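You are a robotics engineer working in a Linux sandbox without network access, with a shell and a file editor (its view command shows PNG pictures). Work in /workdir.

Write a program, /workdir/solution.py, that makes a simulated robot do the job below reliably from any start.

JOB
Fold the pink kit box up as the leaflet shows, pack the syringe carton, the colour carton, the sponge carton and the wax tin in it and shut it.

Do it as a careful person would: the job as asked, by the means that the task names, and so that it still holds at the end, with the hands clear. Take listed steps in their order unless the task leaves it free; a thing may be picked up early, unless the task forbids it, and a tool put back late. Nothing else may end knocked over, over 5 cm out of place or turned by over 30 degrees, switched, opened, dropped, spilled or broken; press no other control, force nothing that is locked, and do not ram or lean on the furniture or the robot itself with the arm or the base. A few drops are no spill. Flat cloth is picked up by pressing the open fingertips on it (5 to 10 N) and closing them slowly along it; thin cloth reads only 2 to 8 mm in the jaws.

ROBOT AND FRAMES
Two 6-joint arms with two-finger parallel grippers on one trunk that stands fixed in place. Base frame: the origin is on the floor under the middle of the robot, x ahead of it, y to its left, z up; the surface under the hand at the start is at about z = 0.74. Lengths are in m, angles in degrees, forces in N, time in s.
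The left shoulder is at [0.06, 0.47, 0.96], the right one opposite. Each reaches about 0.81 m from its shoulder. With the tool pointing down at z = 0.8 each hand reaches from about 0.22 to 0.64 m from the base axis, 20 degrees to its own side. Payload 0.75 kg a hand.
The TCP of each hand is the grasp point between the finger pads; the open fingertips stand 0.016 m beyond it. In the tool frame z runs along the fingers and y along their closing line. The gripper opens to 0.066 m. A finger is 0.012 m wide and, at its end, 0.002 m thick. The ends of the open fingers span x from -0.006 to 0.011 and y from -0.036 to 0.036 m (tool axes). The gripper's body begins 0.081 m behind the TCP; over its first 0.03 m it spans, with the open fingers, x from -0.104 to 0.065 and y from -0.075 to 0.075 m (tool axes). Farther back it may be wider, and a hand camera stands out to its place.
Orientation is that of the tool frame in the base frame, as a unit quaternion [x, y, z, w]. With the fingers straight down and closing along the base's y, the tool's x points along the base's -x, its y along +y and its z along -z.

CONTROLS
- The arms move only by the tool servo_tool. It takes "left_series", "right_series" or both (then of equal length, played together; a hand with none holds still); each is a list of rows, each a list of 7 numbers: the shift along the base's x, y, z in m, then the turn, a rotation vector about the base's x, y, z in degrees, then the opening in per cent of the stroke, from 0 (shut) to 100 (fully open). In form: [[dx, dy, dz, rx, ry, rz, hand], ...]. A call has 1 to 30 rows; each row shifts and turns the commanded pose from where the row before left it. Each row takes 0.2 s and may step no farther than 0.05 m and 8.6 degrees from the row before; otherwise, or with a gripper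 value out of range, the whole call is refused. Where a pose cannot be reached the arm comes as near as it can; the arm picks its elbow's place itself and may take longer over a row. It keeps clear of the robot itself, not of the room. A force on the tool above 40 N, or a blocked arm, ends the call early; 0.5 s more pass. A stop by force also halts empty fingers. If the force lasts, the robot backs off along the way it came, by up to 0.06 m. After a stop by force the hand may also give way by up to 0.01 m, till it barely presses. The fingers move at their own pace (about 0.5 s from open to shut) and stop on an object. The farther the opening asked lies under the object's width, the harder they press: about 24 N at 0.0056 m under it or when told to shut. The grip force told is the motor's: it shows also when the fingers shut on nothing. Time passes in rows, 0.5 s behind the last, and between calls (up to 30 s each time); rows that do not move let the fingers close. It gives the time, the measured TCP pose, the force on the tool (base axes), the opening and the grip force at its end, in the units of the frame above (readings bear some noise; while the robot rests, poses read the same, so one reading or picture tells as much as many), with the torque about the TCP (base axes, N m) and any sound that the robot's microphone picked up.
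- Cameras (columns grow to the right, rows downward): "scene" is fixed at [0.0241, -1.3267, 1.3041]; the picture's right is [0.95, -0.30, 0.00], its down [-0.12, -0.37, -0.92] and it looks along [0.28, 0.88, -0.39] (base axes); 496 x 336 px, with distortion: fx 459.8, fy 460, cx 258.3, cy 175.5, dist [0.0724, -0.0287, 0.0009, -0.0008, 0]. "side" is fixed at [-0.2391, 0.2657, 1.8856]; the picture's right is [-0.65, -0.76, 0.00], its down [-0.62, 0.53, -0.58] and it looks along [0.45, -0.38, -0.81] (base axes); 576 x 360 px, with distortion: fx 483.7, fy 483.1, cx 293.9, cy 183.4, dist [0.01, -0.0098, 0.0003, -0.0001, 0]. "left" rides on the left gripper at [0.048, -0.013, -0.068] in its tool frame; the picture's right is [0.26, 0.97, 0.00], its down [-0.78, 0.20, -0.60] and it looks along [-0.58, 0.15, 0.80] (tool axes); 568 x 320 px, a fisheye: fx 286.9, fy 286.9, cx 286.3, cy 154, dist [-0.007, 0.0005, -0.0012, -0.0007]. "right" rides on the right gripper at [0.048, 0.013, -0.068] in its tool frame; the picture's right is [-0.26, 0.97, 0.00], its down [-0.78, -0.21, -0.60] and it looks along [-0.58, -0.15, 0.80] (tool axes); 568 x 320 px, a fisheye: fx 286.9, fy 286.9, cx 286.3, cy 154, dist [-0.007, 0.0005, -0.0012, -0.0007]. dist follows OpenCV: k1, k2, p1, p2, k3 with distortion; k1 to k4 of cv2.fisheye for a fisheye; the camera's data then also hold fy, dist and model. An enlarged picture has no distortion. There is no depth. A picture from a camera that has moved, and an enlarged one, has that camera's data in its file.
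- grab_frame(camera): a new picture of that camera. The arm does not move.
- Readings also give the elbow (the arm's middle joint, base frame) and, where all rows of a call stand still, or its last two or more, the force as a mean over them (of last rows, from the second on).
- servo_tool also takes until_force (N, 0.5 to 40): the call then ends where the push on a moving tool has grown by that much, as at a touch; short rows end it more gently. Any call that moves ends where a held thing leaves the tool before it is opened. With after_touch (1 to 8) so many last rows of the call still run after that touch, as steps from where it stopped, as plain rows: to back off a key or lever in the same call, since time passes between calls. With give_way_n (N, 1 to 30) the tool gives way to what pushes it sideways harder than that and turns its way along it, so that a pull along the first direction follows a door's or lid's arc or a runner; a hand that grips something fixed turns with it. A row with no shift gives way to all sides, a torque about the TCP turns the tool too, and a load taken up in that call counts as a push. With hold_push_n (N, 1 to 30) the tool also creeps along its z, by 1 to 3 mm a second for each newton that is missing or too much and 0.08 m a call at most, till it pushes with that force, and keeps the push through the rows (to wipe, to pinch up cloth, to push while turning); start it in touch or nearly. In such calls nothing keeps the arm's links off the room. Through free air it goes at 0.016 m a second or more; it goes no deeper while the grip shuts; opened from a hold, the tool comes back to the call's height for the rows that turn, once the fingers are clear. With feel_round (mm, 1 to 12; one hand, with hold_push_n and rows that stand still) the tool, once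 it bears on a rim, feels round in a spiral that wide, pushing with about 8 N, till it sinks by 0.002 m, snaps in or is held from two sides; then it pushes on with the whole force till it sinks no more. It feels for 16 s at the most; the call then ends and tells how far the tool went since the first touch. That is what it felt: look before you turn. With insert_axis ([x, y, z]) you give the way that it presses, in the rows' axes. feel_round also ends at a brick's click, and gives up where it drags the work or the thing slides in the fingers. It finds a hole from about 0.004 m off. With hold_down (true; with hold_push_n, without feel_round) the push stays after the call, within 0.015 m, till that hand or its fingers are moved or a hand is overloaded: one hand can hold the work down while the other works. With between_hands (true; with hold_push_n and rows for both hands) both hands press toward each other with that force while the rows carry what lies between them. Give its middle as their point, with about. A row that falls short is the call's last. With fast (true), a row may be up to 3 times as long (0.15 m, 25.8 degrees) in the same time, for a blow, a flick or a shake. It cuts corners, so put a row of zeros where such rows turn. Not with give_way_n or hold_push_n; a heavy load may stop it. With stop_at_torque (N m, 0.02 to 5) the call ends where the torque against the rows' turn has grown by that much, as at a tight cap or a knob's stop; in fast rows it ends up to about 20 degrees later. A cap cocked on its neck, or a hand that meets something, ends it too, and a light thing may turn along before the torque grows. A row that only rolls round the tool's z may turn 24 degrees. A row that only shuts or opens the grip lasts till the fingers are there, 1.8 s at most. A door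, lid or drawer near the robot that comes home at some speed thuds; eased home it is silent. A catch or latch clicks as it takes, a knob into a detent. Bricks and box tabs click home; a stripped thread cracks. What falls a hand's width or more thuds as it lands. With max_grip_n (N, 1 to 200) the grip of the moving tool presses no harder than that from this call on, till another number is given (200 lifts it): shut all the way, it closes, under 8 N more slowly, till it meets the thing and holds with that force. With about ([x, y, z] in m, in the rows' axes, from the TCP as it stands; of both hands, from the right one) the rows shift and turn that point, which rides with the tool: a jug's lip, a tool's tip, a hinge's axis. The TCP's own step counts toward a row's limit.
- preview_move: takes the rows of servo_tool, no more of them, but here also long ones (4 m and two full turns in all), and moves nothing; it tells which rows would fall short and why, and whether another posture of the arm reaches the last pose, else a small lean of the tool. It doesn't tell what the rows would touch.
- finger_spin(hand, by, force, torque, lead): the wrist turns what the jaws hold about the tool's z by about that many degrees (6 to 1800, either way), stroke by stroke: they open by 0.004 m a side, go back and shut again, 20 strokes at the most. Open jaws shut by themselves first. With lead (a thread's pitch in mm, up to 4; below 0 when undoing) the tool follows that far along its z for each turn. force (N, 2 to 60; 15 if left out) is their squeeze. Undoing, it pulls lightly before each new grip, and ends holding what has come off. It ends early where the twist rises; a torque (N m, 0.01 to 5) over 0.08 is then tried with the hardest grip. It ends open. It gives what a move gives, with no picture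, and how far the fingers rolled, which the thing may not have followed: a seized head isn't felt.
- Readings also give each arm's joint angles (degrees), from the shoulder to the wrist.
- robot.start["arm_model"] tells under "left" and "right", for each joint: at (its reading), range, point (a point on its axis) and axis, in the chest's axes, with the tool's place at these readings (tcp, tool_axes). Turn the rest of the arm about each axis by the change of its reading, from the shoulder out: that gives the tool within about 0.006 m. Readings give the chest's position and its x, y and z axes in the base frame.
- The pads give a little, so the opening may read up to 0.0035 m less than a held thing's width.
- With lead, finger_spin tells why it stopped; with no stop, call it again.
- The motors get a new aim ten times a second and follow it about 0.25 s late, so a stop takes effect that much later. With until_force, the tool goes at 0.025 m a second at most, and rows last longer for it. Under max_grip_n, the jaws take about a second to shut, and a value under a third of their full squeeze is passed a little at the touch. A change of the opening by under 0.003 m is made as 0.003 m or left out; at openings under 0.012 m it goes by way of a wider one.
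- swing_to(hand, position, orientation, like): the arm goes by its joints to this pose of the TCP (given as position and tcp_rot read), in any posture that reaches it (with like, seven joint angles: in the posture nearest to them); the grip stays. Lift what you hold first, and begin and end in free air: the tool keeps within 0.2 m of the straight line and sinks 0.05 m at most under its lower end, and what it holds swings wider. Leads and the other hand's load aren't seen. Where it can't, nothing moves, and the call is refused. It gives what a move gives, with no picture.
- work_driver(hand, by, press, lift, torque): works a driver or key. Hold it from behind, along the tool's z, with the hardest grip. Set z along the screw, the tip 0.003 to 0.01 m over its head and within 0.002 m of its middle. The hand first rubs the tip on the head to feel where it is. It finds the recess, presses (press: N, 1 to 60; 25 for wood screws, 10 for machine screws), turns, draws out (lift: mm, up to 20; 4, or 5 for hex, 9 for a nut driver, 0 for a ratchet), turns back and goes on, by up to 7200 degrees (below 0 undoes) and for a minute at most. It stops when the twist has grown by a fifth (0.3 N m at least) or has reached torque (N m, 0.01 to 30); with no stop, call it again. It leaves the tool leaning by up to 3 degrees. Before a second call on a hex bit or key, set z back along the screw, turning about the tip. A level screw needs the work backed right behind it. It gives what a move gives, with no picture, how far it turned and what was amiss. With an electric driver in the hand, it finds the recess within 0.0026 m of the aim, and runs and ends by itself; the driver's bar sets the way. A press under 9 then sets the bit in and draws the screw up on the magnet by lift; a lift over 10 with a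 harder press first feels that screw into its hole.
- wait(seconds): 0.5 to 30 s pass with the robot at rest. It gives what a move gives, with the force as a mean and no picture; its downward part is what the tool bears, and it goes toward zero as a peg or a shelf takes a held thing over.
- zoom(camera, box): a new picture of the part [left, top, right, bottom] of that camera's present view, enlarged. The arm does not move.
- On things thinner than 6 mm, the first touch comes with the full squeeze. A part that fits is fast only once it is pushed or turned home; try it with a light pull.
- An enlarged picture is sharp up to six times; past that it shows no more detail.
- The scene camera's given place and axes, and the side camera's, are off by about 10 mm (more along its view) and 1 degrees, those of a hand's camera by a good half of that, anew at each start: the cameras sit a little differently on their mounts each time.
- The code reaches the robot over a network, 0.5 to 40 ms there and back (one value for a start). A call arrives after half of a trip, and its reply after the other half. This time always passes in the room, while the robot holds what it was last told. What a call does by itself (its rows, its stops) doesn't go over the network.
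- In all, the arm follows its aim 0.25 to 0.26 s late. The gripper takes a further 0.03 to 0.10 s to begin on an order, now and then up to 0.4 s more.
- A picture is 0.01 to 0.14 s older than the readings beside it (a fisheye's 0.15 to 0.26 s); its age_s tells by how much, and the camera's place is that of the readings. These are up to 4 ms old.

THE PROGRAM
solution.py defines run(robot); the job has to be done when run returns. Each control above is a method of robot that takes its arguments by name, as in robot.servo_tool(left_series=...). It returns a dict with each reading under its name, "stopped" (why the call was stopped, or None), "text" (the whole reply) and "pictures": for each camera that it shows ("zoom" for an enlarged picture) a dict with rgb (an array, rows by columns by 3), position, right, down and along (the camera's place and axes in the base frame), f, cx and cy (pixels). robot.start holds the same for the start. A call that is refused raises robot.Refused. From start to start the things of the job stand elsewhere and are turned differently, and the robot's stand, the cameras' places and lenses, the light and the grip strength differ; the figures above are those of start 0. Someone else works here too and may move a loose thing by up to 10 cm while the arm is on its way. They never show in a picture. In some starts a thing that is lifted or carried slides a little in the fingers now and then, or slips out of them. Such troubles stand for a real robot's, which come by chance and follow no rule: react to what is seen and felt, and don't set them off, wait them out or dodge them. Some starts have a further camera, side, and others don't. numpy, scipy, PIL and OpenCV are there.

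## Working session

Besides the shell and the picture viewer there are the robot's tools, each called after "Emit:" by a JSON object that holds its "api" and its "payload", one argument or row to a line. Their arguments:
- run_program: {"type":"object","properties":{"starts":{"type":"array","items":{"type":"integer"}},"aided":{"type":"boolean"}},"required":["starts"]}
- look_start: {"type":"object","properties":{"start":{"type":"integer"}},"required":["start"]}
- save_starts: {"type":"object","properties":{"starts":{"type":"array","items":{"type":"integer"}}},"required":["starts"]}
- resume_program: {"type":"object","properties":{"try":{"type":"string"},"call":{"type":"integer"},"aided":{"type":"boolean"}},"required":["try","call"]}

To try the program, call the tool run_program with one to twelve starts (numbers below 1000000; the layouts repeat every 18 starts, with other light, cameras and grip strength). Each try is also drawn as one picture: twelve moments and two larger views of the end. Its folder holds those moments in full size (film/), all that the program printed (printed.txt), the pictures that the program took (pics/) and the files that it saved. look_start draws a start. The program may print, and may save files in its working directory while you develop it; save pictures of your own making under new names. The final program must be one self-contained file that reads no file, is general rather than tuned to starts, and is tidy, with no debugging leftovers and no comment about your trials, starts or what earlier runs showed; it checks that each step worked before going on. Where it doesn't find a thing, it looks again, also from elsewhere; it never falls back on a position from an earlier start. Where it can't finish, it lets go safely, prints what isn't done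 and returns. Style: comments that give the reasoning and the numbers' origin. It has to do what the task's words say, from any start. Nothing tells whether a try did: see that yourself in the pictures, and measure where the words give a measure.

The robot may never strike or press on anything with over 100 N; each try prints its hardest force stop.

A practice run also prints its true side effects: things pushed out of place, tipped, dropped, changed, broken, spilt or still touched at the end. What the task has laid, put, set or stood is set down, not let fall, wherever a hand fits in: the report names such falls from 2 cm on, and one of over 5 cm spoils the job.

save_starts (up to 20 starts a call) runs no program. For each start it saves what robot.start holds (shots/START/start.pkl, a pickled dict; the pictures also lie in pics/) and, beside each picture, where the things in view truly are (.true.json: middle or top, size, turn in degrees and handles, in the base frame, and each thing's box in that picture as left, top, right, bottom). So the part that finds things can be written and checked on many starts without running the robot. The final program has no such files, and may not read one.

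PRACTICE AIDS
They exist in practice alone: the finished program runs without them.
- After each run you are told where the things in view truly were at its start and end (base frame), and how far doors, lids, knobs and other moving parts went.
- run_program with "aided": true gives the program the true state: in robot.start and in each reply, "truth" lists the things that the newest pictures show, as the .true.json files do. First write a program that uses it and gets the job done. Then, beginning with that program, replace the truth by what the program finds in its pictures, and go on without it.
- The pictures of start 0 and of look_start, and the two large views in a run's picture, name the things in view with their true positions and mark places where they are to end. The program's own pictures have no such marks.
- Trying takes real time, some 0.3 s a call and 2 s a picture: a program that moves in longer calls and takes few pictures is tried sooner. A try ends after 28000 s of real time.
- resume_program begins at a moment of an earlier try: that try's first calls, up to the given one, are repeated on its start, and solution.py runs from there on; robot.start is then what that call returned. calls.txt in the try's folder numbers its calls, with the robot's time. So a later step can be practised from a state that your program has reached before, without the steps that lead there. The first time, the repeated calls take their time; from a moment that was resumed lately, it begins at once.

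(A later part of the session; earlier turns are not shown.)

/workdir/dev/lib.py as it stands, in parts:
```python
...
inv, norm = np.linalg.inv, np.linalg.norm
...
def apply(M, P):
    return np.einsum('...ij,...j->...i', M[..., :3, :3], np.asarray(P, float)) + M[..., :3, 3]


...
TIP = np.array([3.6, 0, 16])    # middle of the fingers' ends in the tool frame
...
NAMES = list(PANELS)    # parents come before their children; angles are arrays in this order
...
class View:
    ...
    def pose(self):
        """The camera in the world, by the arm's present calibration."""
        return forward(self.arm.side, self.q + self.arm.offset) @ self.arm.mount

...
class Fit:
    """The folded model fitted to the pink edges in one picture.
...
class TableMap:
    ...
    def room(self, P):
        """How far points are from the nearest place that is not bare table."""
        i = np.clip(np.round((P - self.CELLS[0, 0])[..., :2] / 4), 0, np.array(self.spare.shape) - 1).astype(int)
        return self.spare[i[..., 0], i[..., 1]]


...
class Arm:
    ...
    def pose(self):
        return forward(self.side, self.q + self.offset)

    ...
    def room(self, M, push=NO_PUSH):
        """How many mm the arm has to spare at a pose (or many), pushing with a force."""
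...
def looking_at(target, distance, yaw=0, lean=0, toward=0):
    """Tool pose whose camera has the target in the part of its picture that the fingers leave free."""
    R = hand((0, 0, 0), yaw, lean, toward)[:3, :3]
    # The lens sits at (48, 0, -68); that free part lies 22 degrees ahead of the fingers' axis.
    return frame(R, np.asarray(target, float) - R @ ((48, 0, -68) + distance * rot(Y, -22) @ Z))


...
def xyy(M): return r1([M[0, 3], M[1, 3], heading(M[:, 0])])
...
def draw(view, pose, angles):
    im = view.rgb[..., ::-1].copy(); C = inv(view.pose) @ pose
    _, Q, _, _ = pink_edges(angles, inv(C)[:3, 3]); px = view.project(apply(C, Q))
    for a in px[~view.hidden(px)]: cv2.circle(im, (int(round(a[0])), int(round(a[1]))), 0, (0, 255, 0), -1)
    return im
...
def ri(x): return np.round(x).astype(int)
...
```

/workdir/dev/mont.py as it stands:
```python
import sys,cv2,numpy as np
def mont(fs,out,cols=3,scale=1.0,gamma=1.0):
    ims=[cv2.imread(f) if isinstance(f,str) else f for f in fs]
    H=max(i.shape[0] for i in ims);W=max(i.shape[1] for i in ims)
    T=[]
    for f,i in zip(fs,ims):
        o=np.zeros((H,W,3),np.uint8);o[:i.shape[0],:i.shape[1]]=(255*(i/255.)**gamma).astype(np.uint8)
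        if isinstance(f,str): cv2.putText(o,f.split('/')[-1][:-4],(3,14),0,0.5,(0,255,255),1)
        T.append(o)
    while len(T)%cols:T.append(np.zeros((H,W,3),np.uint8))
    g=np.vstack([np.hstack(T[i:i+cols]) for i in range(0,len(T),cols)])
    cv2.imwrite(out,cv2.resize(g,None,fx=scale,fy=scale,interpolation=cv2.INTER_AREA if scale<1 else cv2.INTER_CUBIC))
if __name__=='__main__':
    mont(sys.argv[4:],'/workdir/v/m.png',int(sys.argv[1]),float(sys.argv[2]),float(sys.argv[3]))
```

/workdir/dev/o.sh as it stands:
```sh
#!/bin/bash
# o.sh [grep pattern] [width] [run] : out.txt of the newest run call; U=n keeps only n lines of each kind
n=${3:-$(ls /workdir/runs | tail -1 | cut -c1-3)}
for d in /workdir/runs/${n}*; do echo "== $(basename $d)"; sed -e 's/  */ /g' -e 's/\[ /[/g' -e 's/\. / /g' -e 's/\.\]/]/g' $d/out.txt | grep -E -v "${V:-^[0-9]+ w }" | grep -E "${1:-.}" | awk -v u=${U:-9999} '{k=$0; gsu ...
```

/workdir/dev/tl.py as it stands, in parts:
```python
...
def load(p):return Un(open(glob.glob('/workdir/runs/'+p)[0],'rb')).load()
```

Emit:
{"api": "run_program", "payload": {
  "starts": [81,84,99,102,70,71],
  "aided": true
}}

```text
start 81: the program ran to its end; ended at 2991 s after 1126 calls; force stops 0; side effects: none; picture: runs/092_start81/film.png
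truly, at the start (base frame, m): pink kit box middle [0.314, -0.111, 0.741], turned 168.0 degrees; syringe carton middle [0.362, 0.146, 0.749], turned -12.0 degrees; pink kit box inside top [0.314, -0.113, 0.743], turned 168.0 degrees; colour carton middle [0.592, 0.144, 0.749], turned -142.0 degrees; sponge carton middle [0.23, 0.223, 0.749], turned -83.0 degrees; wax tin middle [0.404, 0.253, 0.749], turned -72.0 degrees; pink kit box front wall middle [0.336, -0.013, 0.741], turned to -0.0 degrees (shut 90.0, open 0.0); pink kit box wall top middle [0.342, 0.013, 0.741], turned to -0.0 degrees (shut 90.0, open 0.0); pink kit box left side middle [0.427, -0.136, 0.741], turned to 0.0 degrees (shut 90.0, open 0.0); pink kit box left front ear middle [0.449, -0.036, 0.741], turned to -0.0 degrees (shut 90.0, open 0.0); pink kit box inner wall middle [0.347, 0.039, 0.741], turned to 0.0 degrees (shut 90.0, open 0.0); pink kit box back wall middle [0.293, -0.209, 0.741], turned to -0.0 degrees (shut 90.0, open 0.0); pink kit box right side middle [0.202, -0.087, 0.741], turned to 0.0 degrees (shut 90.0, open 0.0); pink kit box right front ear middle [0.224, 0.013, 0.741], turned to -0.0 degrees (shut 90.0, open 0.0); pink kit box left back ear middle [0.405, -0.234, 0.741], turned to 0.0 degrees (shut 90.0, open 0.0); pink kit box right back ear middle [0.181, -0.184, 0.741], turned to 0.0 degrees (shut 90.0, open 0.0)
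truly, at the end (base frame, m): pink kit box middle [0.374, 0.052, 0.741], turned 177.0 degrees; syringe carton middle [0.377, 0.002, 0.752], turned -3.0 degrees; pink kit box inside top [0.374, 0.05, 0.743], turned 177.0 degrees; colour carton middle [0.375, 0.073, 0.752], turned 87.0 degrees; sponge carton middle [0.426, 0.06, 0.752], turned -94.0 degrees; wax tin middle [0.327, 0.07, 0.752], turned -92.0 degrees; pink kit box wall top middle [0.378, 0.126, 0.789], turned to 87.5 degrees (shut 90.0, open 0.0); pink kit box right front ear middle [0.316, 0.129, 0.765], turned to 89.6 degrees (shut 90.0, open 0.0); pink kit box front wall middle [0.378, 0.129, 0.765], turned to 89.4 degrees (shut 90.0, open 0.0); pink kit box lid flap middle [0.377, 0.117, 0.773], turned to 87.9 degrees (shut 90.0, open 0.0); pink kit box inner wall middle [0.378, 0.122, 0.766], turned to 91.7 degrees (shut 90.0, open 0.0); pink kit box left front ear middle [0.44, 0.122, 0.765], turned to 89.6 degrees (shut 90.0, open 0.0); pink kit box right lid wing middle [0.288, 0.053, 0.772], turned to 93.8 degrees (shut 90.0, open 0.0); pink kit box right side middle [0.282, 0.057, 0.765], turned to 90.4 degrees (shut 90.0, open 0.0); pink kit box lid middle [0.373, 0.045, 0.79], turned to 91.5 degrees (shut 90.0, open 0.0); pink kit box left lid wing middle [0.458, 0.044, 0.772], turned to 96.9 degrees (shut 90.0, open 0.0)
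truly, parts that move: pink kit box front wall turns from 90 (shut) to 0 (open) degrees: -0 at the start, -0.1 to 91.2 on the way, 89.4 at the end; pink kit box wall top turns from 90 (shut) to 0 (open) degrees: -0 at the start, -0.9 to 89.5 on the way, 87.5 at the end; pink kit box left side turns from 90 (shut) to 0 (open) degrees: 0 at the start, 0 to 148.1 on the way, 90.6 at the end; pink kit box left front ear turns from 90 (shut) to 0 (open) degrees: -0 at the start, -27.8 to 147.2 on the way, 89.6 at the end; pink kit box inner wall turns from 90 (shut) to 0 (open) degrees: 0 at the start, 0 to 136.1 on the way, 91.7 at the end; pink kit box back wall turns from 90 (shut) to 0 (open) degrees: -0 at the start, -0.8 to 90.6 on the way, 87.2 at the end; pink kit box right side turns from 90 (shut) to 0 (open) degrees: 0 at the start, 0 to 145.6 on the way, 90.4 at the end; pink kit box right front ear turns from 90 (shut) to 0 (open) degrees: -0 at the start, -22 to 146 on the way, 89.6 at the end

start 84: the program ran to its end; ended at 3209 s after 1521 calls; force stops 0; side effects: none; picture: runs/092_start84/film.png
truly, at the start (base frame, m): pink kit box middle [0.264, -0.184, 0.741], turned -170.0 degrees; syringe carton middle [0.368, 0.061, 0.749], turned 7.0 degrees; pink kit box inside top [0.264, -0.185, 0.743], turned -170.0 degrees; colour carton middle [0.359, 0.231, 0.749], turned 80.0 degrees; sponge carton middle [0.495, 0.06, 0.749], turned 150.0 degrees; wax tin middle [0.243, 0.14, 0.749], turned -43.0 degrees; pink kit box left side middle [0.377, -0.164, 0.741], turned to 0.0 degrees (shut 90.0, open 0.0); pink kit box left front ear middle [0.36, -0.063, 0.741], turned to -0.0 degrees (shut 90.0, open 0.0); pink kit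 box front wall middle [0.247, -0.085, 0.741], turned to -0.0 degrees (shut 90.0, open 0.0); pink kit box wall top middle [0.242, -0.058, 0.741], turned to -0.0 degrees (shut 90.0, open 0.0); pink kit box inner wall middle [0.238, -0.032, 0.741], turned to 0.0 degrees (shut 90.0, open 0.0); pink kit box left back ear middle [0.394, -0.262, 0.741], turned to 0.0 degrees (shut 90.0, open 0.0); pink kit box back wall middle [0.28, -0.282, 0.741], turned to -0.0 degrees (shut 90.0, open 0.0); pink kit box right side middle [0.15, -0.203, 0.741], turned to 0.0 degrees (shut 90.0, open 0.0); pink kit box right front ear middle [0.133, -0.102, 0.741], turned to -0.0 degrees (shut 90.0, open 0.0); pink kit box right back ear middle [0.167, -0.301, 0.741], turned to 0.0 degrees (shut 90.0, open 0.0)
truly, at the end (base frame, m): pink kit box middle [0.364, 0.033, 0.741], turned -170.0 degrees; syringe carton middle [0.372, -0.019, 0.752], turned 9.0 degrees; pink kit box inside top [0.364, 0.032, 0.743], turned -170.0 degrees; colour carton middle [0.362, 0.054, 0.752], turned -80.0 degrees; wax tin middle [0.311, 0.039, 0.752], turned -79.0 degrees; pink kit box wall top middle [0.352, 0.106, 0.789], turned to 88.1 degrees (shut 90.0, open 0.0); pink kit box front wall middle [0.351, 0.109, 0.765], turned to 89.4 degrees (shut 90.0, open 0.0); pink kit box right front ear middle [0.29, 0.095, 0.765], turned to 89.6 degrees (shut 90.0, open 0.0); pink kit box lid flap middle [0.353, 0.098, 0.771], turned to 87.3 degrees (shut 90.0, open 0.0); pink kit box inner wall middle [0.352, 0.102, 0.766], turned to 91.0 degrees (shut 90.0, open 0.0); pink kit box left front ear middle [0.413, 0.116, 0.765], turned to 89.6 degrees (shut 90.0, open 0.0); box leaflet middle [0.606, -0.316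, 0.873], turned -90.0 degrees; pink kit box lid middle [0.365, 0.026, 0.789], turned to 92.1 degrees (shut 90.0, open 0.0); pink kit box right lid wing middle [0.28, 0.015, 0.771], turned to 95.0 degrees (shut 90.0, open 0.0); pink kit box right side middle [0.273, 0.018, 0.765], turned to 89.6 degrees (shut 90.0, open 0.0); pink kit box left lid wing middle [0.449, 0.044, 0.771], turned to 94.6 degrees (shut 90.0, open 0.0)
truly, parts that move: pink kit box left side turns from 90 (shut) to 0 (open) degrees: 0 at the start, 0 to 146.3 on the way, 89.6 at the end; pink kit box left front ear turns from 90 (shut) to 0 (open) degrees: -0 at the start, -23.6 to 146 on the way, 89.6 at the end; pink kit box front wall turns from 90 (shut) to 0 (open) degrees: -0 at the start, -0.1 to 91.4 on the way, 89.4 at the end; pink kit box wall top turns from 90 (shut) to 0 (open) degrees: -0 at the start, -0.2 to 90.1 on the way, 88.1 at the end; pink kit box inner wall turns from 90 (shut) to 0 (open) degrees: 0 at the start, -0.1 to 136 on the way, 91 at the end; pink kit box left back ear turns from 90 (shut) to 0 (open) degrees: 0 at the start, -24 to 157.2 on the way, 89.4 at the end; pink kit box back wall turns from 90 (shut) to 0 (open) degrees: -0 at the start, -0.8 to 90.7 on the way, 87.3 at the end; pink kit box right side turns from 90 (shut) to 0 (open) degrees: 0 at the start, 0 to 145.3 on the way, 89.6 at the end

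start 99: the program ran to its end; ended at 2922 s after 1106 calls; force stops 0; side effects: none; picture: runs/092_start99/film.png
truly, at the start (base frame, m): pink kit box middle [0.314, -0.111, 0.741], turned 168.0 degrees; syringe carton middle [0.362, 0.146, 0.749], turned -12.0 degrees; pink kit box inside top [0.314, -0.113, 0.743], turned 168.0 degrees; colour carton middle [0.592, 0.144, 0.749], turned -142.0 degrees; sponge carton middle [0.23, 0.223, 0.749], turned -83.0 degrees; wax tin middle [0.404, 0.253, 0.749], turned -72.0 degrees; pink kit box left side middle [0.427, -0.136, 0.741], turned to 0.0 degrees (shut 90.0, open 0.0); pink kit box back wall middle [0.293, -0.209, 0.741], turned to -0.0 degrees (shut 90.0, open 0.0); pink kit box front wall middle [0.336, -0.013, 0.741], turned to -0.0 degrees (shut 90.0, open 0.0); pink kit box wall top middle [0.342, 0.013, 0.741], turned to -0.0 degrees (shut 90.0, open 0.0); pink kit box right side middle [0.202, -0.087, 0.741], turned to 0.0 degrees (shut 90.0, open 0.0); pink kit box left back ear middle [0.405, -0.234, 0.741], turned to 0.0 degrees (shut 90.0, open 0.0); pink kit box left front ear middle [0.449, -0.036, 0.741], turned to -0.0 degrees (shut 90.0, open 0.0); pink kit box inner wall middle [0.347, 0.039, 0.741], turned to 0.0 degrees (shut 90.0, open 0.0); pink kit box right back ear middle [0.181, -0.184, 0.741], turned to 0.0 degrees (shut 90.0, open 0.0); pink kit box right front ear middle [0.224, 0.013, 0.741], turned to -0.0 degrees (shut 90.0, open 0.0)
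truly, at the end (base frame, m): pink kit box middle [0.408, 0.104, 0.741], turned -180.0 degrees; syringe carton middle [0.407, 0.056, 0.752], turned 0.0 degrees; pink kit box inside top [0.408, 0.102, 0.743], turned -180.0 degrees; colour carton middle [0.405, 0.125, 0.752], turned 91.0 degrees; sponge carton middle [0.457, 0.114, 0.752], turned -90.0 degrees; wax tin middle [0.359, 0.114, 0.752], turned -89.0 degrees; pink kit box right front ear middle [0.346, 0.177, 0.765], turned to 89.6 degrees (shut 90.0, open 0.0); pink kit box wall top middle [0.408, 0.177, 0.789], turned to 87.1 degrees (shut 90.0, open 0.0); pink kit box front wall middle [0.408, 0.181, 0.765], turned to 89.4 degrees (shut 90.0, open 0.0); pink kit box lid flap middle [0.408, 0.169, 0.772], turned to 87.6 degrees (shut 90.0, open 0.0); pink kit box inner wall middle [0.408, 0.173, 0.766], turned to 92.0 degrees (shut 90.0, open 0.0); pink kit box right lid wing middle [0.323, 0.099, 0.772], turned to 95.6 degrees (shut 90.0, open 0.0); pink kit box right side middle [0.317, 0.103, 0.765], turned to 90.6 degrees (shut 90.0, open 0.0); pink kit box left front ear middle [0.47, 0.177, 0.765], turned to 89.6 degrees (shut 90.0, open 0.0); pink kit box lid middle [0.408, 0.097, 0.79], turned to 91.9 degrees (shut 90.0, open 0.0); pink kit box left lid wing middle [0.493, 0.1, 0.772], turned to 97.3 degrees (shut 90.0, open 0.0)
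truly, parts that move: pink kit box left side turns from 90 (shut) to 0 (open) degrees: 0 at the start, 0 to 145.1 on the way, 90.7 at the end; pink kit box back wall turns from 90 (shut) to 0 (open) degrees: -0 at the start, -0.9 to 90.6 on the way, 87.3 at the end; pink kit box front wall turns from 90 (shut) to 0 (open) degrees: -0 at the start, -0.1 to 91.9 on the way, 89.4 at the end; pink kit box wall top turns from 90 (shut) to 0 (open) degrees: -0 at the start, -0 to 89.1 on the way, 87.1 at the end; pink kit box right side turns from 90 (shut) to 0 (open) degrees: 0 at the start, 0 to 144.9 on the way, 90.6 at the end; pink kit box left back ear turns from 90 (shut) to 0 (open) degrees: 0 at the start, -25.3 to 153.7 on the way, 89.4 at the end; pink kit box left front ear turns from 90 (shut) to 0 (open) degrees: -0 at the start, -25.3 to 148 on the way, 89.6 at the end; pink kit box inner wall turns from 90 (shut) to 0 (open) degrees: 0 at the start, 0 to 138.2 on the way, 92 at the end

start 102: the program ran to its end; ended at 4153 s after 1969 calls; force stops 0; side effects: none; picture: runs/092_start102/film.png
truly, at the start (base frame, m): pink kit box middle [0.264, -0.184, 0.741], turned -170.0 degrees; syringe carton middle [0.368, 0.061, 0.749], turned 7.0 degrees; pink kit box inside top [0.264, -0.185, 0.743], turned -170.0 degrees; colour carton middle [0.359, 0.231, 0.749], turned 80.0 degrees; sponge carton middle [0.495, 0.06, 0.749], turned 150.0 degrees; wax tin middle [0.243, 0.14, 0.749], turned -43.0 degrees; pink kit box left side middle [0.377, -0.164, 0.741], turned to 0.0 degrees (shut 90.0, open 0.0); pink kit box left back ear middle [0.394, -0.262, 0.741], turned to 0.0 degrees (shut 90.0, open 0.0); pink kit box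 left front ear middle [0.36, -0.063, 0.741], turned to -0.0 degrees (shut 90.0, open 0.0); pink kit box back wall middle [0.28, -0.282, 0.741], turned to -0.0 degrees (shut 90.0, open 0.0); pink kit box front wall middle [0.247, -0.085, 0.741], turned to -0.0 degrees (shut 90.0, open 0.0); box leaflet middle [0.606, -0.316, 0.873], turned -90.0 degrees; pink kit box left lid wing middle [0.4, -0.361, 0.741], turned to 0.0 degrees (shut 90.0, open 0.0); pink kit box wall top middle [0.242, -0.058, 0.741], turned to -0.0 degrees (shut 90.0, open 0.0); pink kit box inner wall middle [0.238, -0.032, 0.741], turned to 0.0 degrees (shut 90.0, open 0.0); pink kit box lid middle [0.296, -0.376, 0.741], turned to 0.0 degrees (shut 90.0, open 0.0)
truly, at the end (base frame, m): pink kit box middle [0.327, 0.028, 0.741], turned -179.0 degrees; syringe carton middle [0.33, -0.028, 0.752], turned 0.0 degrees; pink kit box inside top [0.327, 0.026, 0.743], turned -179.0 degrees; colour carton middle [0.328, 0.039, 0.752], turned -90.0 degrees; sponge carton middle [0.379, 0.036, 0.752], turned 90.0 degrees; pink kit box wall top middle [0.326, 0.101, 0.788], turned to 91.2 degrees (shut 90.0, open 0.0); pink kit box front wall middle [0.326, 0.105, 0.765], turned to 89.4 degrees (shut 90.0, open 0.0); pink kit box right front ear middle [0.264, 0.1, 0.765], turned to 89.6 degrees (shut 90.0, open 0.0); pink kit box lid flap middle [0.327, 0.093, 0.773], turned to 87.9 degrees (shut 90.0, open 0.0); pink kit box inner wall middle [0.327, 0.098, 0.765], turned to 88.0 degrees (shut 90.0, open 0.0); pink kit box left front ear middle [0.389, 0.102, 0.765], turned to 89.6 degrees (shut 90.0, open 0.0); box leaflet middle [0.609, -0.318, 0.873], turned -90.0 degrees; pink kit box lid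 middle [0.327, 0.021, 0.79], turned to 91.5 degrees (shut 90.0, open 0.0); pink kit box right lid wing middle [0.242, 0.023, 0.772], turned to 94.8 degrees (shut 90.0, open 0.0); pink kit box right side middle [0.236, 0.027, 0.765], turned to 89.7 degrees (shut 90.0, open 0.0); pink kit box left lid wing middle [0.413, 0.025, 0.772], turned to 94.6 degrees (shut 90.0, open 0.0)
truly, parts that move: pink kit box left side turns from 90 (shut) to 0 (open) degrees: 0 at the start, 0 to 139 on the way, 89.4 at the end; pink kit box left back ear turns from 90 (shut) to 0 (open) degrees: 0 at the start, -9.4 to 154.8 on the way, 89.4 at the end; pink kit box left front ear turns from 90 (shut) to 0 (open) degrees: -0 at the start, -9.5 to 146.6 on the way, 89.6 at the end; pink kit box back wall turns from 90 (shut) to 0 (open) degrees: -0 at the start, -0.9 to 90.5 on the way, 87.2 at the end; pink kit box front wall turns from 90 (shut) to 0 (open) degrees: -0 at the start, -0.1 to 93 on the way, 89.4 at the end; pink kit box left lid wing turns from 90 (shut) to 0 (open) degrees: 0 at the start, 0 to 158.3 on the way, 94.6 at the end; pink kit box wall top turns from 90 (shut) to 0 (open) degrees: -0 at the start, -0.4 to 93 on the way, 91.2 at the end; pink kit box inner wall turns from 90 (shut) to 0 (open) degrees: 0 at the start, -0.1 to 127.9 on the way, 88 at the end
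survey: the left camera did not make out the flat box

start 70: the program ran to its end; ended at 3844 s after 1411 calls; force stops 0; side effects: none; picture: runs/092_start70/film.png
truly, at the start (base frame, m): pink kit box middle [0.519, -0.245, 0.741], turned -173.0 degrees; syringe carton middle [0.361, 0.03, 0.749], turned -85.0 degrees; pink kit box inside top [0.519, -0.246, 0.743], turned -173.0 degrees; colour carton middle [0.587, 0.065, 0.749], turned -157.0 degrees; sponge carton middle [0.269, -0.155, 0.749], turned 130.0 degrees; wax tin middle [0.245, 0.058, 0.749], turned -98.0 degrees; pink kit box right side middle [0.404, -0.258, 0.741], turned to 0.0 degrees (shut 90.0, open 0.0); pink kit box right back ear middle [0.416, -0.357, 0.741], turned to 0.0 degrees (shut 90.0, open 0.0); pink kit box right front ear middle [0.393, -0.156, 0.741], turned to -0.0 degrees (shut 90.0, open 0.0); pink kit box back wall middle [0.53, -0.344, 0.741], turned to -0.0 degrees (shut 90.0, open 0.0); pink kit box front wall middle [0.507, -0.145, 0.741], turned to -0.0 degrees (shut 90.0, open 0.0); pink kit box wall top middle [0.504, -0.118, 0.741], turned to -0.0 degrees (shut 90.0, open 0.0); pink kit box right lid wing middle [0.437, -0.454, 0.741], turned to 0.0 degrees (shut 90.0, open 0.0); pink kit box inner wall middle [0.501, -0.092, 0.741], turned to 0.0 degrees (shut 90.0, open 0.0); pink kit box lid middle [0.541, -0.439, 0.741], turned to 0.0 degrees (shut 90.0, open 0.0); pink kit box left side middle [0.633, -0.232, 0.741], turned to 0.0 degrees (shut 90.0, open 0.0)
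truly, at the end (base frame, m): pink kit box middle [0.425, 0.09, 0.741], turned 175.0 degrees; syringe carton middle [0.422, 0.042, 0.752], turned 175.0 degrees; pink kit box inside top [0.425, 0.088, 0.743], turned 175.0 degrees; colour carton middle [0.426, 0.107, 0.752], turned 85.0 degrees; sponge carton middle [0.477, 0.095, 0.752], turned 85.0 degrees; wax tin middle [0.379, 0.102, 0.752], turned -89.0 degrees; pink kit box right front ear middle [0.369, 0.168, 0.765], turned to 89.6 degrees (shut 90.0, open 0.0); pink kit box wall top middle [0.431, 0.163, 0.789], turned to 87.4 degrees (shut 90.0, open 0.0); pink kit box front wall middle [0.432, 0.166, 0.765], turned to 89.4 degrees (shut 90.0, open 0.0); pink kit box lid flap middle [0.431, 0.155, 0.771], turned to 87.4 degrees (shut 90.0, open 0.0); pink kit box inner wall middle [0.431, 0.159, 0.766], turned to 91.7 degrees (shut 90.0, open 0.0); pink kit box right lid wing middle [0.339, 0.092, 0.771], turned to 93.0 degrees (shut 90.0, open 0.0); pink kit box right side middle [0.334, 0.097, 0.765], turned to 89.3 degrees (shut 90.0, open 0.0); pink kit box left front ear middle [0.494, 0.158, 0.765], turned to 89.6 degrees (shut 90.0, open 0.0); pink kit box lid middle [0.425, 0.082, 0.789], turned to 92.1 degrees (shut 90.0, open 0.0); pink kit box right back ear middle [0.355, 0.022, 0.765], turned to 89.4 degrees (shut 90.0, open 0.0)
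truly, parts that move: pink kit box right side turns from 90 (shut) to 0 (open) degrees: 0 at the start, 0 to 145.5 on the way, 89.3 at the end; pink kit box right back ear turns from 90 (shut) to 0 (open) degrees: 0 at the start, -26.4 to 159.5 on the way, 89.4 at the end; pink kit box right front ear turns from 90 (shut) to 0 (open) degrees: -0 at the start, -26.4 to 149.2 on the way, 89.6 at the end; pink kit box back wall turns from 90 (shut) to 0 (open) degrees: -0 at the start, -0.9 to 90.6 on the way, 87.3 at the end; pink kit box front wall turns from 90 (shut) to 0 (open) degrees: -0 at the start, -0.1 to 92.3 on the way, 89.4 at the end; pink kit box wall top turns from 90 (shut) to 0 (open) degrees: -0 at the start, -1.6 to 89.6 on the way, 87.4 at the end; pink kit box right lid wing turns from 90 (shut) to 0 (open) degrees: 0 at the start, 0 to 155.8 on the way, 93 at the end; pink kit box inner wall turns from 90 (shut) to 0 (open) degrees: 0 at the start, 0 to 132.9 on the way, 91.7 at the end

start 71: the program ran to its end; ended at 3234 s after 1203 calls; force stops 0; side effects: none; picture: runs/092_start71/film.png
truly, at the start (base frame, m): pink kit box middle [0.359, -0.292, 0.741], turned 159.0 degrees; syringe carton middle [0.407, -0.06, 0.749], turned -14.0 degrees; pink kit box inside top [0.358, -0.294, 0.743], turned 159.0 degrees; colour carton middle [0.477, 0.068, 0.749], turned -64.0 degrees; sponge carton middle [0.277, -0.072, 0.749], turned 48.0 degrees; wax tin middle [0.347, 0.085, 0.749], turned -64.0 degrees; pink kit box left side middle [0.467, -0.333, 0.741], turned to 0.0 degrees (shut 90.0, open 0.0); pink kit box left back ear middle [0.431, -0.426, 0.741], turned to 0.0 degrees (shut 90.0, open 0.0);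 pink kit box back wall middle [0.323, -0.386, 0.741], turned to -0.0 degrees (shut 90.0, open 0.0); pink kit box left front ear middle [0.503, -0.238, 0.741], turned to -0.0 degrees (shut 90.0, open 0.0); pink kit box inner wall middle [0.414, -0.149, 0.741], turned to 0.0 degrees (shut 90.0, open 0.0); pink kit box right front ear middle [0.288, -0.156, 0.741], turned to -0.0 degrees (shut 90.0, open 0.0); pink kit box front wall middle [0.395, -0.199, 0.741], turned to -0.0 degrees (shut 90.0, open 0.0); pink kit box left lid wing middle [0.387, -0.515, 0.741], turned to 0.0 degrees (shut 90.0, open 0.0); pink kit box wall top middle [0.404, -0.174, 0.741], turned to -0.0 degrees (shut 90.0, open 0.0); box leaflet middle [0.713, -0.31, 0.873], turned -89.0 degrees
truly, at the end (base frame, m): pink kit box middle [0.375, 0.031, 0.741], turned -166.0 degrees; syringe carton middle [0.384, -0.021, 0.752], turned 14.0 degrees; pink kit box inside top [0.375, 0.029, 0.743], turned -166.0 degrees; colour carton middle [0.372, 0.05, 0.752], turned 105.0 degrees; sponge carton middle [0.422, 0.052, 0.752], turned 104.0 degrees; wax tin middle [0.323, 0.03, 0.752], turned -171.0 degrees; pink kit box wall top middle [0.357, 0.102, 0.789], turned to 87.1 degrees (shut 90.0, open 0.0); pink kit box front wall middle [0.356, 0.106, 0.765], turned to 89.4 degrees (shut 90.0, open 0.0); pink kit box inner wall middle [0.358, 0.099, 0.766], turned to 92.0 degrees (shut 90.0, open 0.0); pink kit box lid flap middle [0.359, 0.094, 0.77], turned to 87.1 degrees (shut 90.0, open 0.0); pink kit box right front ear middle [0.297, 0.087, 0.765], turned to 89.6 degrees (shut 90.0, open 0.0); pink kit box left front ear middle [0.417, 0.117, 0.765], turned to 89.6 degrees (shut 90.0, open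 0.0); pink kit box lid middle [0.376, 0.024, 0.789], turned to 92.4 degrees (shut 90.0, open 0.0); pink kit box right lid wing middle [0.292, 0.006, 0.771], turned to 93.2 degrees (shut 90.0, open 0.0); pink kit box right side middle [0.286, 0.009, 0.765], turned to 90.6 degrees (shut 90.0, open 0.0); pink kit box left lid wing middle [0.459, 0.048, 0.771], turned to 91.8 degrees (shut 90.0, open 0.0)
truly, parts that move: pink kit box left side turns from 90 (shut) to 0 (open) degrees: 0 at the start, 0 to 143.9 on the way, 90.5 at the end; pink kit box left back ear turns from 90 (shut) to 0 (open) degrees: 0 at the start, -22 to 155.5 on the way, 89.4 at the end; pink kit box back wall turns from 90 (shut) to 0 (open) degrees: -0 at the start, -0.3 to 90.6 on the way, 87.3 at the end; pink kit box left front ear turns from 90 (shut) to 0 (open) degrees: -0 at the start, -22 to 148.8 on the way, 89.6 at the end; pink kit box inner wall turns from 90 (shut) to 0 (open) degrees: 0 at the start, -0.1 to 139.4 on the way, 92 at the end; pink kit box right front ear turns from 90 (shut) to 0 (open) degrees: -0 at the start, -24.8 to 147.1 on the way, 89.6 at the end; pink kit box front wall turns from 90 (shut) to 0 (open) degrees: -0 at the start, -0.1 to 91.3 on the way, 89.4 at the end; pink kit box left lid wing turns from 90 (shut) to 0 (open) degrees: 0 at the start, 0 to 154.6 on the way, 91.8 at the end
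```

```bash
cd /workdir/dev; U=3 ./o.sh 'TROUBLE|EXC|FINAL|LOST|False|rake|stance|LEAFLET|END' 230
```

```text
== 092_start102
46 TROUBLE Trouble('the left camera did not make out the flat box') survey<attempt
665 LEAFLET [0.609, -0.318, 0.873] -90.0 ['park', 'fly', 'travel', 'reach', 'move'] [0.2951, -0.3891, 0.9984] [0.28, 0.3422, 0.9983]
1967 END t=4149 cpu=140
1969 FINAL fw=89 wt=91 iw=88 bw=87 lid=92 flap=88 fs=89 ffe=90 fbe=89 fw=95 ns=90 nfe=90 nbe=89 nw=95
== 092_start70
1410 END t=3841 cpu=119
1411 FINAL fw=89 wt=87 iw=92 bw=87 lid=92 flap=87 fs=89 ffe=90 fbe=91 fw=95 ns=89 nfe=90 nbe=89 nw=93
== 092_start71
1202 END t=3230 cpu=87
1203 FINAL fw=89 wt=87 iw=92 bw=87 lid=92 flap=87 fs=90 ffe=90 fbe=92 fw=92 ns=91 nfe=90 nbe=89 nw=93
== 092_start81
1125 END t=2988 cpu=102
1126 FINAL fw=89 wt=88 iw=92 bw=87 lid=92 flap=88 fs=91 ffe=90 fbe=92 fw=97 ns=90 nfe=90 nbe=89 nw=94
== 092_start84
1519 END t=3206 cpu=110
1521 FINAL fw=89 wt=88 iw=91 bw=87 lid=92 flap=87 fs=90 ffe=90 fbe=89 fw=95 ns=90 nfe=90 nbe=89 nw=95
== 092_start99
56 pick wax l False at [409 250 150] err [4.6 -2.9 0 ] lean 0 w 64.0 G 0.0
1105 END t=2919 cpu=108
1106 FINAL fw=89 wt=87 iw=92 bw=87 lid=92 flap=88 fs=91 ffe=90 fbe=92 fw=98 ns=91 nfe=90 nbe=89 nw=96
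```

```bash
cd /workdir/dev; ls ../runs | tail -8; sed -e 's/  */ /g' -e 's/\[ /[/g' -e 's/\. / /g' -e 's/\.\]/]/g' ../runs/092_start102/out.txt | grep -v -E '^[0-9]+ w ' | head -70 | cut -c1-190; echo; grep -E 'STEP' ../runs/092_start102/out.txt
```

```text
091_start66
091_start67
092_start102
092_start70
092_start71
092_start81
092_start84
092_start99
0 STEP 0 survey t=0 cpu=0
36 ! servo_tool left hand out of reach, approached as fa:row 15 (row 15: the arm would meet the robot's body; short by 0.006 m and 0.0 degrees)
46 TROUBLE Trouble('the left camera did not make out the flat box') survey<attempt
84 ! servo_tool left hand out of reach, approached as fa:row 15 (row 15: the arm would meet the robot's body; short by 0.006 m and 0.0 degrees)
118 survey box [264 -189 8] err [-0.8 -5.1 -1.5] leaflet [502 -321 89] n=10
118 STEP 1 clear_the_table t=192 cpu=13
118 best_place [360 -50 0] room -3
129 pick wax l True at [249 133 18] err [6.9 -8.6 0 ] lean 15 w 47.1 G 6.2
145 bring [248 192 0]
159 pick col l True at [367 224 79] err [7.8 -7.1 -1.1] lean 0 w 41.0 G 8.2
174 bring [344 240 0]
187 pick syr l True at [372 56 6] err [4 -5.2 -1.3] lean 0 w 29.1 G 9.0
205 bring [524 144 -30]
222 pick spo l True at [498 56 150] err [3 -3.8 0.3] lean 15 w 38.9 G 8.6
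231 bring [560 204 150]
234 STEP 2 fold_sides t=362 cpu=36
238 see r ok 139/0.87 [265 -188 8] err [-0.1 -4 -1.5]
265 draw_arc fs -0 to 25
267 see r ok 227/0.92 [267 -188 8] err [-0.6 -4.5 -0.7] fs=4(5)
270 see r ok 120/0.86 [268 -188 8] err [0.3 -4.7 -0.8]
297 draw_arc fs 4 to 42
299 see r ok 234/0.91 [255 -191 9] err [-1 -4.5 -1.3] fs=16(17)?6
302 see r ok 119/0.85 [256 -192 9] err [0.3 -5.7 -1.3] fs=16(17)?6
302 best_place [320 -100 4] room 24
302 best_place [290 -190 9] room 27
304 see r ok 125/0.77 [254 -191 8] err [-1.7 -5 -1.5] fs=17(17) ns=0(0)?16 nfe=0(-)?16
319 see r ok 241/0.90 [285 -192 9] err [-0.9 -6.6 -1 ] ns=-4(0)?10 nfe=0(0)?16
319 drag [285, -192, 9]
322 see r ok 101/0.83 [286 -189 9] err [-0 -4.4 -1.2] ns=-4(0)?10 nfe=0(-)?16
337 draw_arc fs 17 to 69
339 see r ok 220/0.92 [274 -193 10] err [-1.6 -4.4 -1.4] fs=33(33)?9 ns=-4(0)?10 nfe=0(0)?16
342 see r ok 120/0.86 [276 -194 10] err [0.2 -5.6 -1.5] fs=33(33)?7 ns=-4(0)?11 nfe=0(-)?16
346 see r ok 176/0.84 [276 -192 9] err [-0.1 -4.4 -1.6] fs=32(33) ns=-4(0)?11 nfe=0(0)?16
350 see r ok 93/0.82 [276 -193 9] err [-0.1 -5.3 -1.7] ns=-4(0)?11 nfe=0(-)?16
369 draw_arc fs 33 to 95
371 see r ok 204/0.90 [247 -201 12] err [-1.9 -4.3 -1.3] fs=51(53)?6 ns=-4(0)?11 nfe=0(-)?16
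374 see r ok 109/0.76 [249 -201 12] err [-0.1 -5.3 -1.5] fs=53(53) ns=-4(-)?15 nfe=0(-)?16
374 best_place [320 -100 4] room 24
374 best_place [290 -200 12] room 20
376 see r ok 108/0.84 [247 -201 12] err [-1.9 -5.1 -1.4] ns=-4(0)?15 nfe=0(-)?16
391 see r ok 271/0.91 [287 -203 12] err [-1.5 -5.6 -1.1] ns=-4(0)?9 nfe=0(0)?16
391 drag [287, -203, 12]
394 see r ok 98/0.81 [288 -204 12] err [-0.7 -7 -1.4] ns=-4(0)?9 nfe=0(-)?16
411 draw_arc fs 53 to 152
414 see r ok 184/0.84 [257 -209 14] err [2.4 -2.6 -2 ] fs=87(82) ffe=-8(-0)?11 fbe=-3(-0)?5 ns=-4(0)?9 nfe=0(-)?16
416 see r ok 96/0.58 [256 -208 15] err [1 -1.7 -1.4] wt=2(-0)?10 iw=-1(-)?15 ffe=-4(-0)?7 fbe=-3(-0)?5 ns=-4(-)?12 nfe=0(-)?22
416 best_place [320 -100 4] room 24
418 see r ok 88/0.74 [250 -192 14] err [0.2 15.1 -1.7] wt=2(-0)?8 iw=-12(-0)?10 ffe=-3(-0)?3 fbe=-3(-0)?5 ns=-4(0)?12 nfe=0(-)?22
420 see r ok 80/0.77 [255 -210 14] err [0.2 -3.6 -1.7] wt=2(-0)?7 iw=-11(-0)?9 fbe=-3(-0)?5 ns=-4(0)?12 nfe=0(-)?22
422 see r ok 85/0.81 [255 -210 14] err [0.3 -3.5 -1.7] wt=2(-0)?6 iw=-10(-0)?8 fbe=-3(-0)?5 ns=-4(0)?12 nfe=0(-)?22
438 see r ok 277/0.93 [321 -100 4] err [1.3 -6.6 -0.7] wt=3(-0)?5 iw=-9(-0)?7 fbe=-1(-0) ns=-3(0)?7 nfe=0(0)?22
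438 carry [321, -100, 4]
440 see r ok 105/0.84 [322 -100 4] err [2.1 -6.5 -0.9] wt=3(-0)?5 iw=-8(-0)?6 ns=-3(0)?7 nfe=0(-)?22
457 draw_arc fs 83 to 152
459 see r ok 210/0.88 [288 -104 7] err [2.9 -4.5 -1.3] wt=3(0)?5 iw=-8(-0)?6 fs=85(83) ffe=-8(-1)?11 fbe=-2(-1) ns=-3(0)?7 nfe=0(0)?22
459 best_place [390 -50 -20] room 12
471 pick syr l True at [522 145 150] err [3.5 -3.2 -0.7] lean 0 w 29.1 G 8.5
489 bring [572 312 120]
499 see r ok 231/0.91 [288 -104 7] err [2.6 -4.7 -1.3] wt=3(0)?5 iw=-8(-0)?6 ffe=-8(-1)?11 ns=-3(0)?7 nfe=0(-)?22
514 see r ok 209/0.90 [388 -52 -20] err [4.4 -8.2 -0.7] wt=3(0)?5 iw=-8(-0)?6 ffe=-5(-1)?8 ns=1(0) nfe=5(0)?21
514 carry [388, -52, -20]
516 see r ok 133/0.86 [389 -52 -20] err [5.1 -7.5 -0.6] wt=3(0)?4 iw=-7(-0)?5 ffe=-5(-)?8 nfe=0(0)?4
542 draw_arc ns 1 to 39
544 see r ok 322/0.93 [394 -52 -20] err [4.2 -5.9 -0.8] wt=3(0)?4 iw=-7(-0)?5 ffe=-2(-)?5 ns=15(16)?5
546 see r ok 129/0.85 [394 -54 -20] err [5.3 -7.9 -0.8] wt=3(0)?4 iw=-7(-0)?5 ffe=-2(-1)?5 ns=16(16)?4
573 draw_arc ns 16 to 55
575 see r ok 333/0.93 [406 -53 -21] err [4.1 -6.3 -0.6] wt=3(0)?4 iw=-7(-0)?5 ffe=-2(-)?4 ns=24(25)?3
578 see r ok 130/0.86 [406 -56 -21] err [4.9 -8.3 -0.6] wt=3(0)?4 iw=-6(-0)?5
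597 draw_arc ns 25 to 80
599 see r ok 329/0.93 [416 -57 -22] err [5 -6.3 -0.8] wt=3(-0)?3 iw=-6(-0)?4 ns=38(39)

0 STEP 0 survey t=0 cpu=0
118 STEP 1 clear_the_table t=192 cpu=13
234 STEP 2 fold_sides t=362 cpu=36
879 STEP 3 fold_ears t=1837 cpu=88
1033 STEP 4 raise_front t=2187 cpu=100
1106 STEP 5 roll_front t=2391 cpu=102
1179 STEP 6 fold_wings t=2529 cpu=104
1703 STEP 7 pack t=3746 cpu=128
1878 STEP 8 shut_lid t=3983 cpu=139
```

View /workdir/runs/092_start102/film.png

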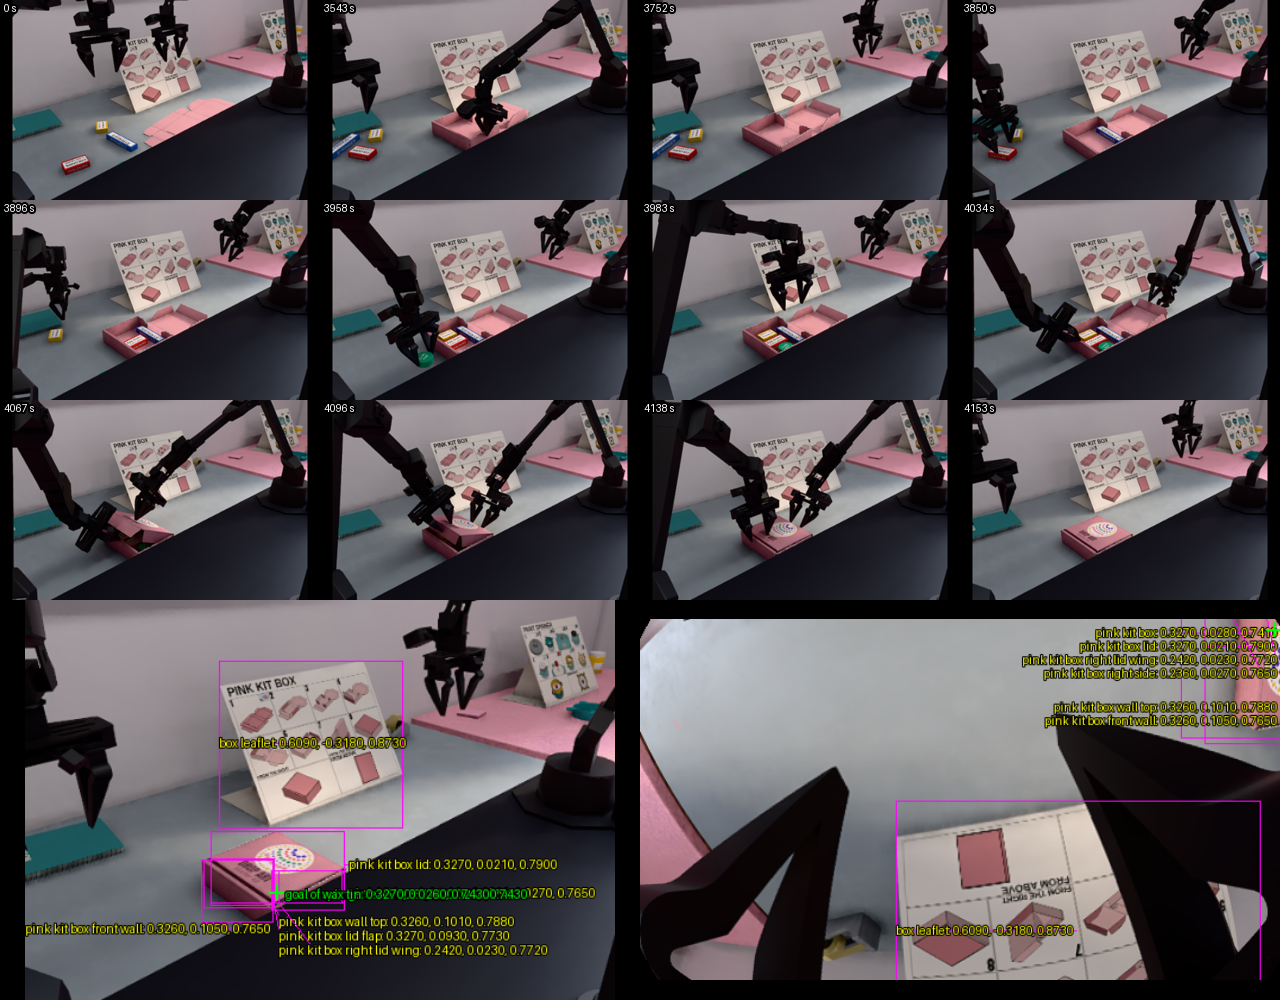

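```bash
cd /workdir/dev; grep -h "survey box" ../runs/09[12]*/out.txt | cut -c1-120; cat tl.py; ls ../runs/092_start102; grep -n "class Calibration" -A62 ../src/*.py | cut -d- -f3- | cut -c1-130
```

```text
88 survey box [ 407 -260  -20] err [-8.5  2.2  0.9] leaflet [ 606 -322  101] n=15
46 survey box [ 393 -195    2] err [10.1  3.8  0.5] leaflet [ 611 -256   84] n=15
48 survey box [ 343 -170   30] err [-1.5 -3.2 -0.4] leaflet [ 600 -220   79] n=14
48 survey box [ 440 -139   -9] err [ 4.1 -2.4 -0.1] leaflet [ 583 -233   86] n=16
48 survey box [397 -89  -5] err [-2.6 -3.3 -0.3] leaflet [ 640 -130   78] n=16
47 survey box [ 349 -111   -8] err [-3.3 -1.2  0. ] leaflet [643 -95  87] n=15
66 survey box [ 424 -228   30] err [ 2.4 -4.3  0.2] leaflet [ 679 -199   89] n=15
46 survey box [308 -81  13] err [-4.8 -0.8  0.4] leaflet [ 648 -148   90] n=14
66 survey box [ 315 -112  -13] err [ 1.  -0.5 -1. ] leaflet [ 526 -176   79] n=14
48 survey box [ 418 -327   10] err [-5.1  0.   0. ] leaflet [ 654 -278   88] n=16
70 survey box [ 265 -190    8] err [ 0.3 -6.3 -1.6] leaflet [ 508 -314   89] n=9
44 survey box [ 323 -265   -5] err [3.3 0.6 0.2] leaflet [ 563 -357   85] n=13
118 survey box [ 264 -189    8] err [-0.8 -5.1 -1.5] leaflet [ 502 -321   89] n=10
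49 survey box [ 514 -245    6] err [-4.7  0.9 -0.5] leaflet [ 655 -244   92] n=16
39 survey box [ 352 -296  -21] err [-5.6 -6.  -0.2] leaflet [ 605 -346   92] n=10
44 survey box [ 315 -112  -13] err [ 0.9 -1.1 -0.9] leaflet [ 527 -169   79] n=13
74 survey box [ 262 -187    9] err [-2.4 -2.4 -0.9] leaflet [ 504 -306   91] n=11
44 survey box [ 315 -112  -13] err [ 1.  -0.8 -0.9] leaflet [ 529 -169   80] n=13
from lib import *
from mont import mont
import glob
def load(p):return Un(open(glob.glob('/workdir/runs/'+p)[0],'rb')).load()
calls.txt
data.pkl
film
film.png
out.txt
pics
printed.txt
s1.pkl
s2.pkl
s3.pkl
s4.pkl
s5.pkl
s6.pkl
s7.pkl
s8.pkl
s9.pkl
solution.py
t46.pkl
../src/e_arm.py:255:class Calibration:
    """Joint offsets and camera mounts that make all pictures of the resting box agree."""

    def __init__(self, rig, views):
        self.arms = rig.arms
        self.mounts, weights = [], []
        for arm in self.arms:
            mount, information = fit_mount([v for v in views if v.arm is arm])
            arm.mount = mount
            self.mounts.append(mount)
            # Offsets are 1 to 2 degrees a joint.
            weights.append(np.block([[np.eye(6) / 1.7, np.zeros((6, 6))],
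                                     [np.zeros((6, 6)), np.linalg.cholesky(information).T]]))
        self.weights = np.array(weights)
        self.x = np.zeros((2, 12))
        self.places, self.sightings = [], []

    def begin(self, pose):
        """Starts a series of pictures during which the box stays where it is."""
        self.places.append([*pose[:2, 3], heading(pose[:, 0])])

    def add(self, view, fit):
        C = inv(view.pose) @ fit.pose
        # The fit's own doubt, and 0.4 mm and 0.08 degrees that the joints add from pose to pose.
        doubt = inv(fit.information + np.diag(np.r_[np.full(6, 1e-4), np.full(len(NAMES), 1.0)]))[:6, :6]
        swing = np.eye(6)
        swing[:3, 3:] = np.radians(np.cross(inv(C)[:3, 3], np.eye(3))).T
        doubt += swing @ np.diag(np.repeat([0.4, 0.08], 3) ** 2) @ swing.T
        self.sightings.append((self.arms.index(view.arm), view.q, len(self.places) - 1, inv(C),
                               np.linalg.cholesky(inv(doubt)).T))

    def _misfits(self, x):
        own, places = x[:24].reshape(2, 12), x[24:].reshape(-1, 3)
        mounts = [remount(mount, part[6:]) for mount, part in zip(self.mounts, own)]
        out = [(self.weights @ own[..., None]).ravel()]
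        for k, q, place, seen, weight in self.sightings:
            camera = forward(self.arms[k].side, q + own[k, :6]) @ mounts[k]
            misfit = weight @ untwist(seen @ inv(camera) @ planar(*places[place]))
            # A picture that disagrees with the rest by far counts for little.
            out.append(misfit / (1 + (misfit ** 2).sum() / 30) ** 0.25)
        return np.concatenate(out)

    def solve(self):
        """Sets the arms' calibration and returns the box's pose."""
        x = least_squares(self._misfits, np.r_[self.x.ravel(), np.ravel(self.places)], max_nfev=12).x
        self.x, self.places = x[:24].reshape(2, 12), list(x[24:].reshape(-1, 3))
        for arm, mount, part in zip(self.arms, self.mounts, self.x):
            arm.offset, arm.mount = part[:6], remount(mount, part[6:])
            arm.goal = arm.pose
        return planar(*self.places[-1])
```

```bash
cd /workdir/dev; cat > /tmp/a.py <<'EOF'
from tl import *
np.set_printoptions(suppress=True, precision=1)
job = load('092_start102/t46.pkl')[0]
box = job.box
print(xyy(box.pose), len(job.views), [s[0] for s in job.calibration.sightings])
ims=[]
for k,v in enumerate(job.views):
    if k<8: continue
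    sigma = np.r_[25, 25, 15, 4, 4, 4, np.clip(box.doubt, 0.3, 2)]
    f = Fit(v, box.pose, box.angles, sigma)
    f2 = Fit(v, f.pose, box.angles, np.minimum(sigma, [4]*3+[1]*3+[2]*len(NAMES)))
    print(k, v.arm.side, ri(v.pose[:3,3]), '%.2f %d | %.2f %d' % (f.share, f.found.sum(), f2.share, f2.found.sum()), xyy(f2.pose))
    if v.arm.side=='left': ims.append(draw(v, f2.pose, box.angles))
mont(ims,'/workdir/v/m.png',2,1)
arm=job.left
for u, v, distance, yaw, lean, toward in (
                (0, 100, 270, 0, 0, 0), (60, 90, 220, -90, 15, 90), (-60, 100, 200, 0, 40, 90),
                (0, 120, 210, 90, 25, 45), (60, 60, 230, -45, 30, 180), (-80, 110, 190, 0, 25, 20),
                (0, 90, 330, -60, 35, 100), (0, 110, 280, 30, 45, 110), (0, 130, 340, 0, 30, 120),
                (0, 150, 380, -90, 30, 90), (0, 150, 400, -45, 45, 130)):
    M = box.pose @ looking_at((u, v, 0), distance, yaw, lean, toward)
    tip = apply(M, TIP)
    print(ri(tip), arm.room(M), tip[0] < box.pose[0, 3] + 60, apply(inv(box.pose), tip)[0] < 60)
EOF
PYTHONPATH=.:$PYTHONPATH python3 /tmp/a.py; grep -n "def looking_at" -A12 ../src/*.py | cut -d- -f3-;  grep -n "^def hand" -A14 ../src/*.py | cut -d- -f3-
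```

```text
[ 258.7 -185.6    9.8] 17 [1, 1, 1, 1, 1, 1, 0]
8 right [ 182 -338  247] 0.85 197 | 0.85 197 [ 259.3 -185.7    9.7]
9 right [ 210 -369  189] 0.73 133 | 0.73 133 [ 259.  -185.7    9.8]
10 right [ 225 -584  184] 0.78 245 | 0.78 246 [ 258.6 -185.5    9.7]
11 left [297 -83 177] 0.55 78 | 0.55 78 [ 260.4 -185.4    9.8]
12 left [154 -76 190] 0.62 101 | 0.62 101 [ 259.5 -184.2    9.9]
13 left [ 96 133 178] 0.66 200 | 0.66 200 [ 259.1 -184.2    9.4]
14 left [  2  22 235] 0.82 176 | 0.82 176 [ 258.7 -185.6    9.8]
15 left [175 257 239] 0.61 299 | 0.62 306 [ 269.9 -199.     8.6]
16 left [-58 185 152] 0.00 0 | 0.00 0 [ 258.7 -185.6    9.8]
[186 -97 166] -9.887626725057203 True True
[291 -20 106] 83.33857840445113 True False
[141 -38  78] -28.49017623667334 True True
[272 -61 111] 54.54563176765325 True True
[ 214 -103   97] -5.713630652414736 True True
[171 -75  94] 47.88870096480462 True True
[154  71 139] 10.575562343151997 True True
[130  -6 132] -103.63027070472998 True True
[ 84  13 180] 98.51882626157072 True True
[196 178 183] 42.425334285305496 True True
[ 16 134 129] 45.665332819577515 True True
../src/e_arm.py:248:def looking_at(target, distance, yaw=0, lean=0, toward=0):
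    """Tool pose whose camera has the target in the part of its picture that the fingers leave free."""
    R = hand((0, 0, 0), yaw, lean, toward)[:3, :3]
    # The lens sits at (48, 0, -68); that free part lies 22 degrees ahead of the fingers' axis.
    return frame(R, np.asarray(target, float) - R @ ((48, 0, -68) + distance * rot(Y, -22) @ Z))


class Calibration:
    """Joint offsets and camera mounts that make all pictures of the resting box agree."""

    def __init__(self, rig, views):
        self.arms = rig.arms
        self.mounts, weights = [], []
../src/a_geometry.py:133:def hand(tip, yaw=0, lean=0, toward=0, finger=0, width=0):
    """Tool pose with its fingertips at `tip`.

    At yaw 0 the jaws close along y and the camera looks along x. The hand leans by `lean` toward
    the heading `toward`. With finger = +-1, `tip` is the inner edge of the finger on the tool's
    +-y side, the jaws being `width` apart.
    """
    R = rot((*unit(toward + 90), 0), lean) @ rot(Z, yaw) @ DOWN
    return frame(R, np.asarray(tip, float) - R @ (TIP + Y * finger * width / 2))
```

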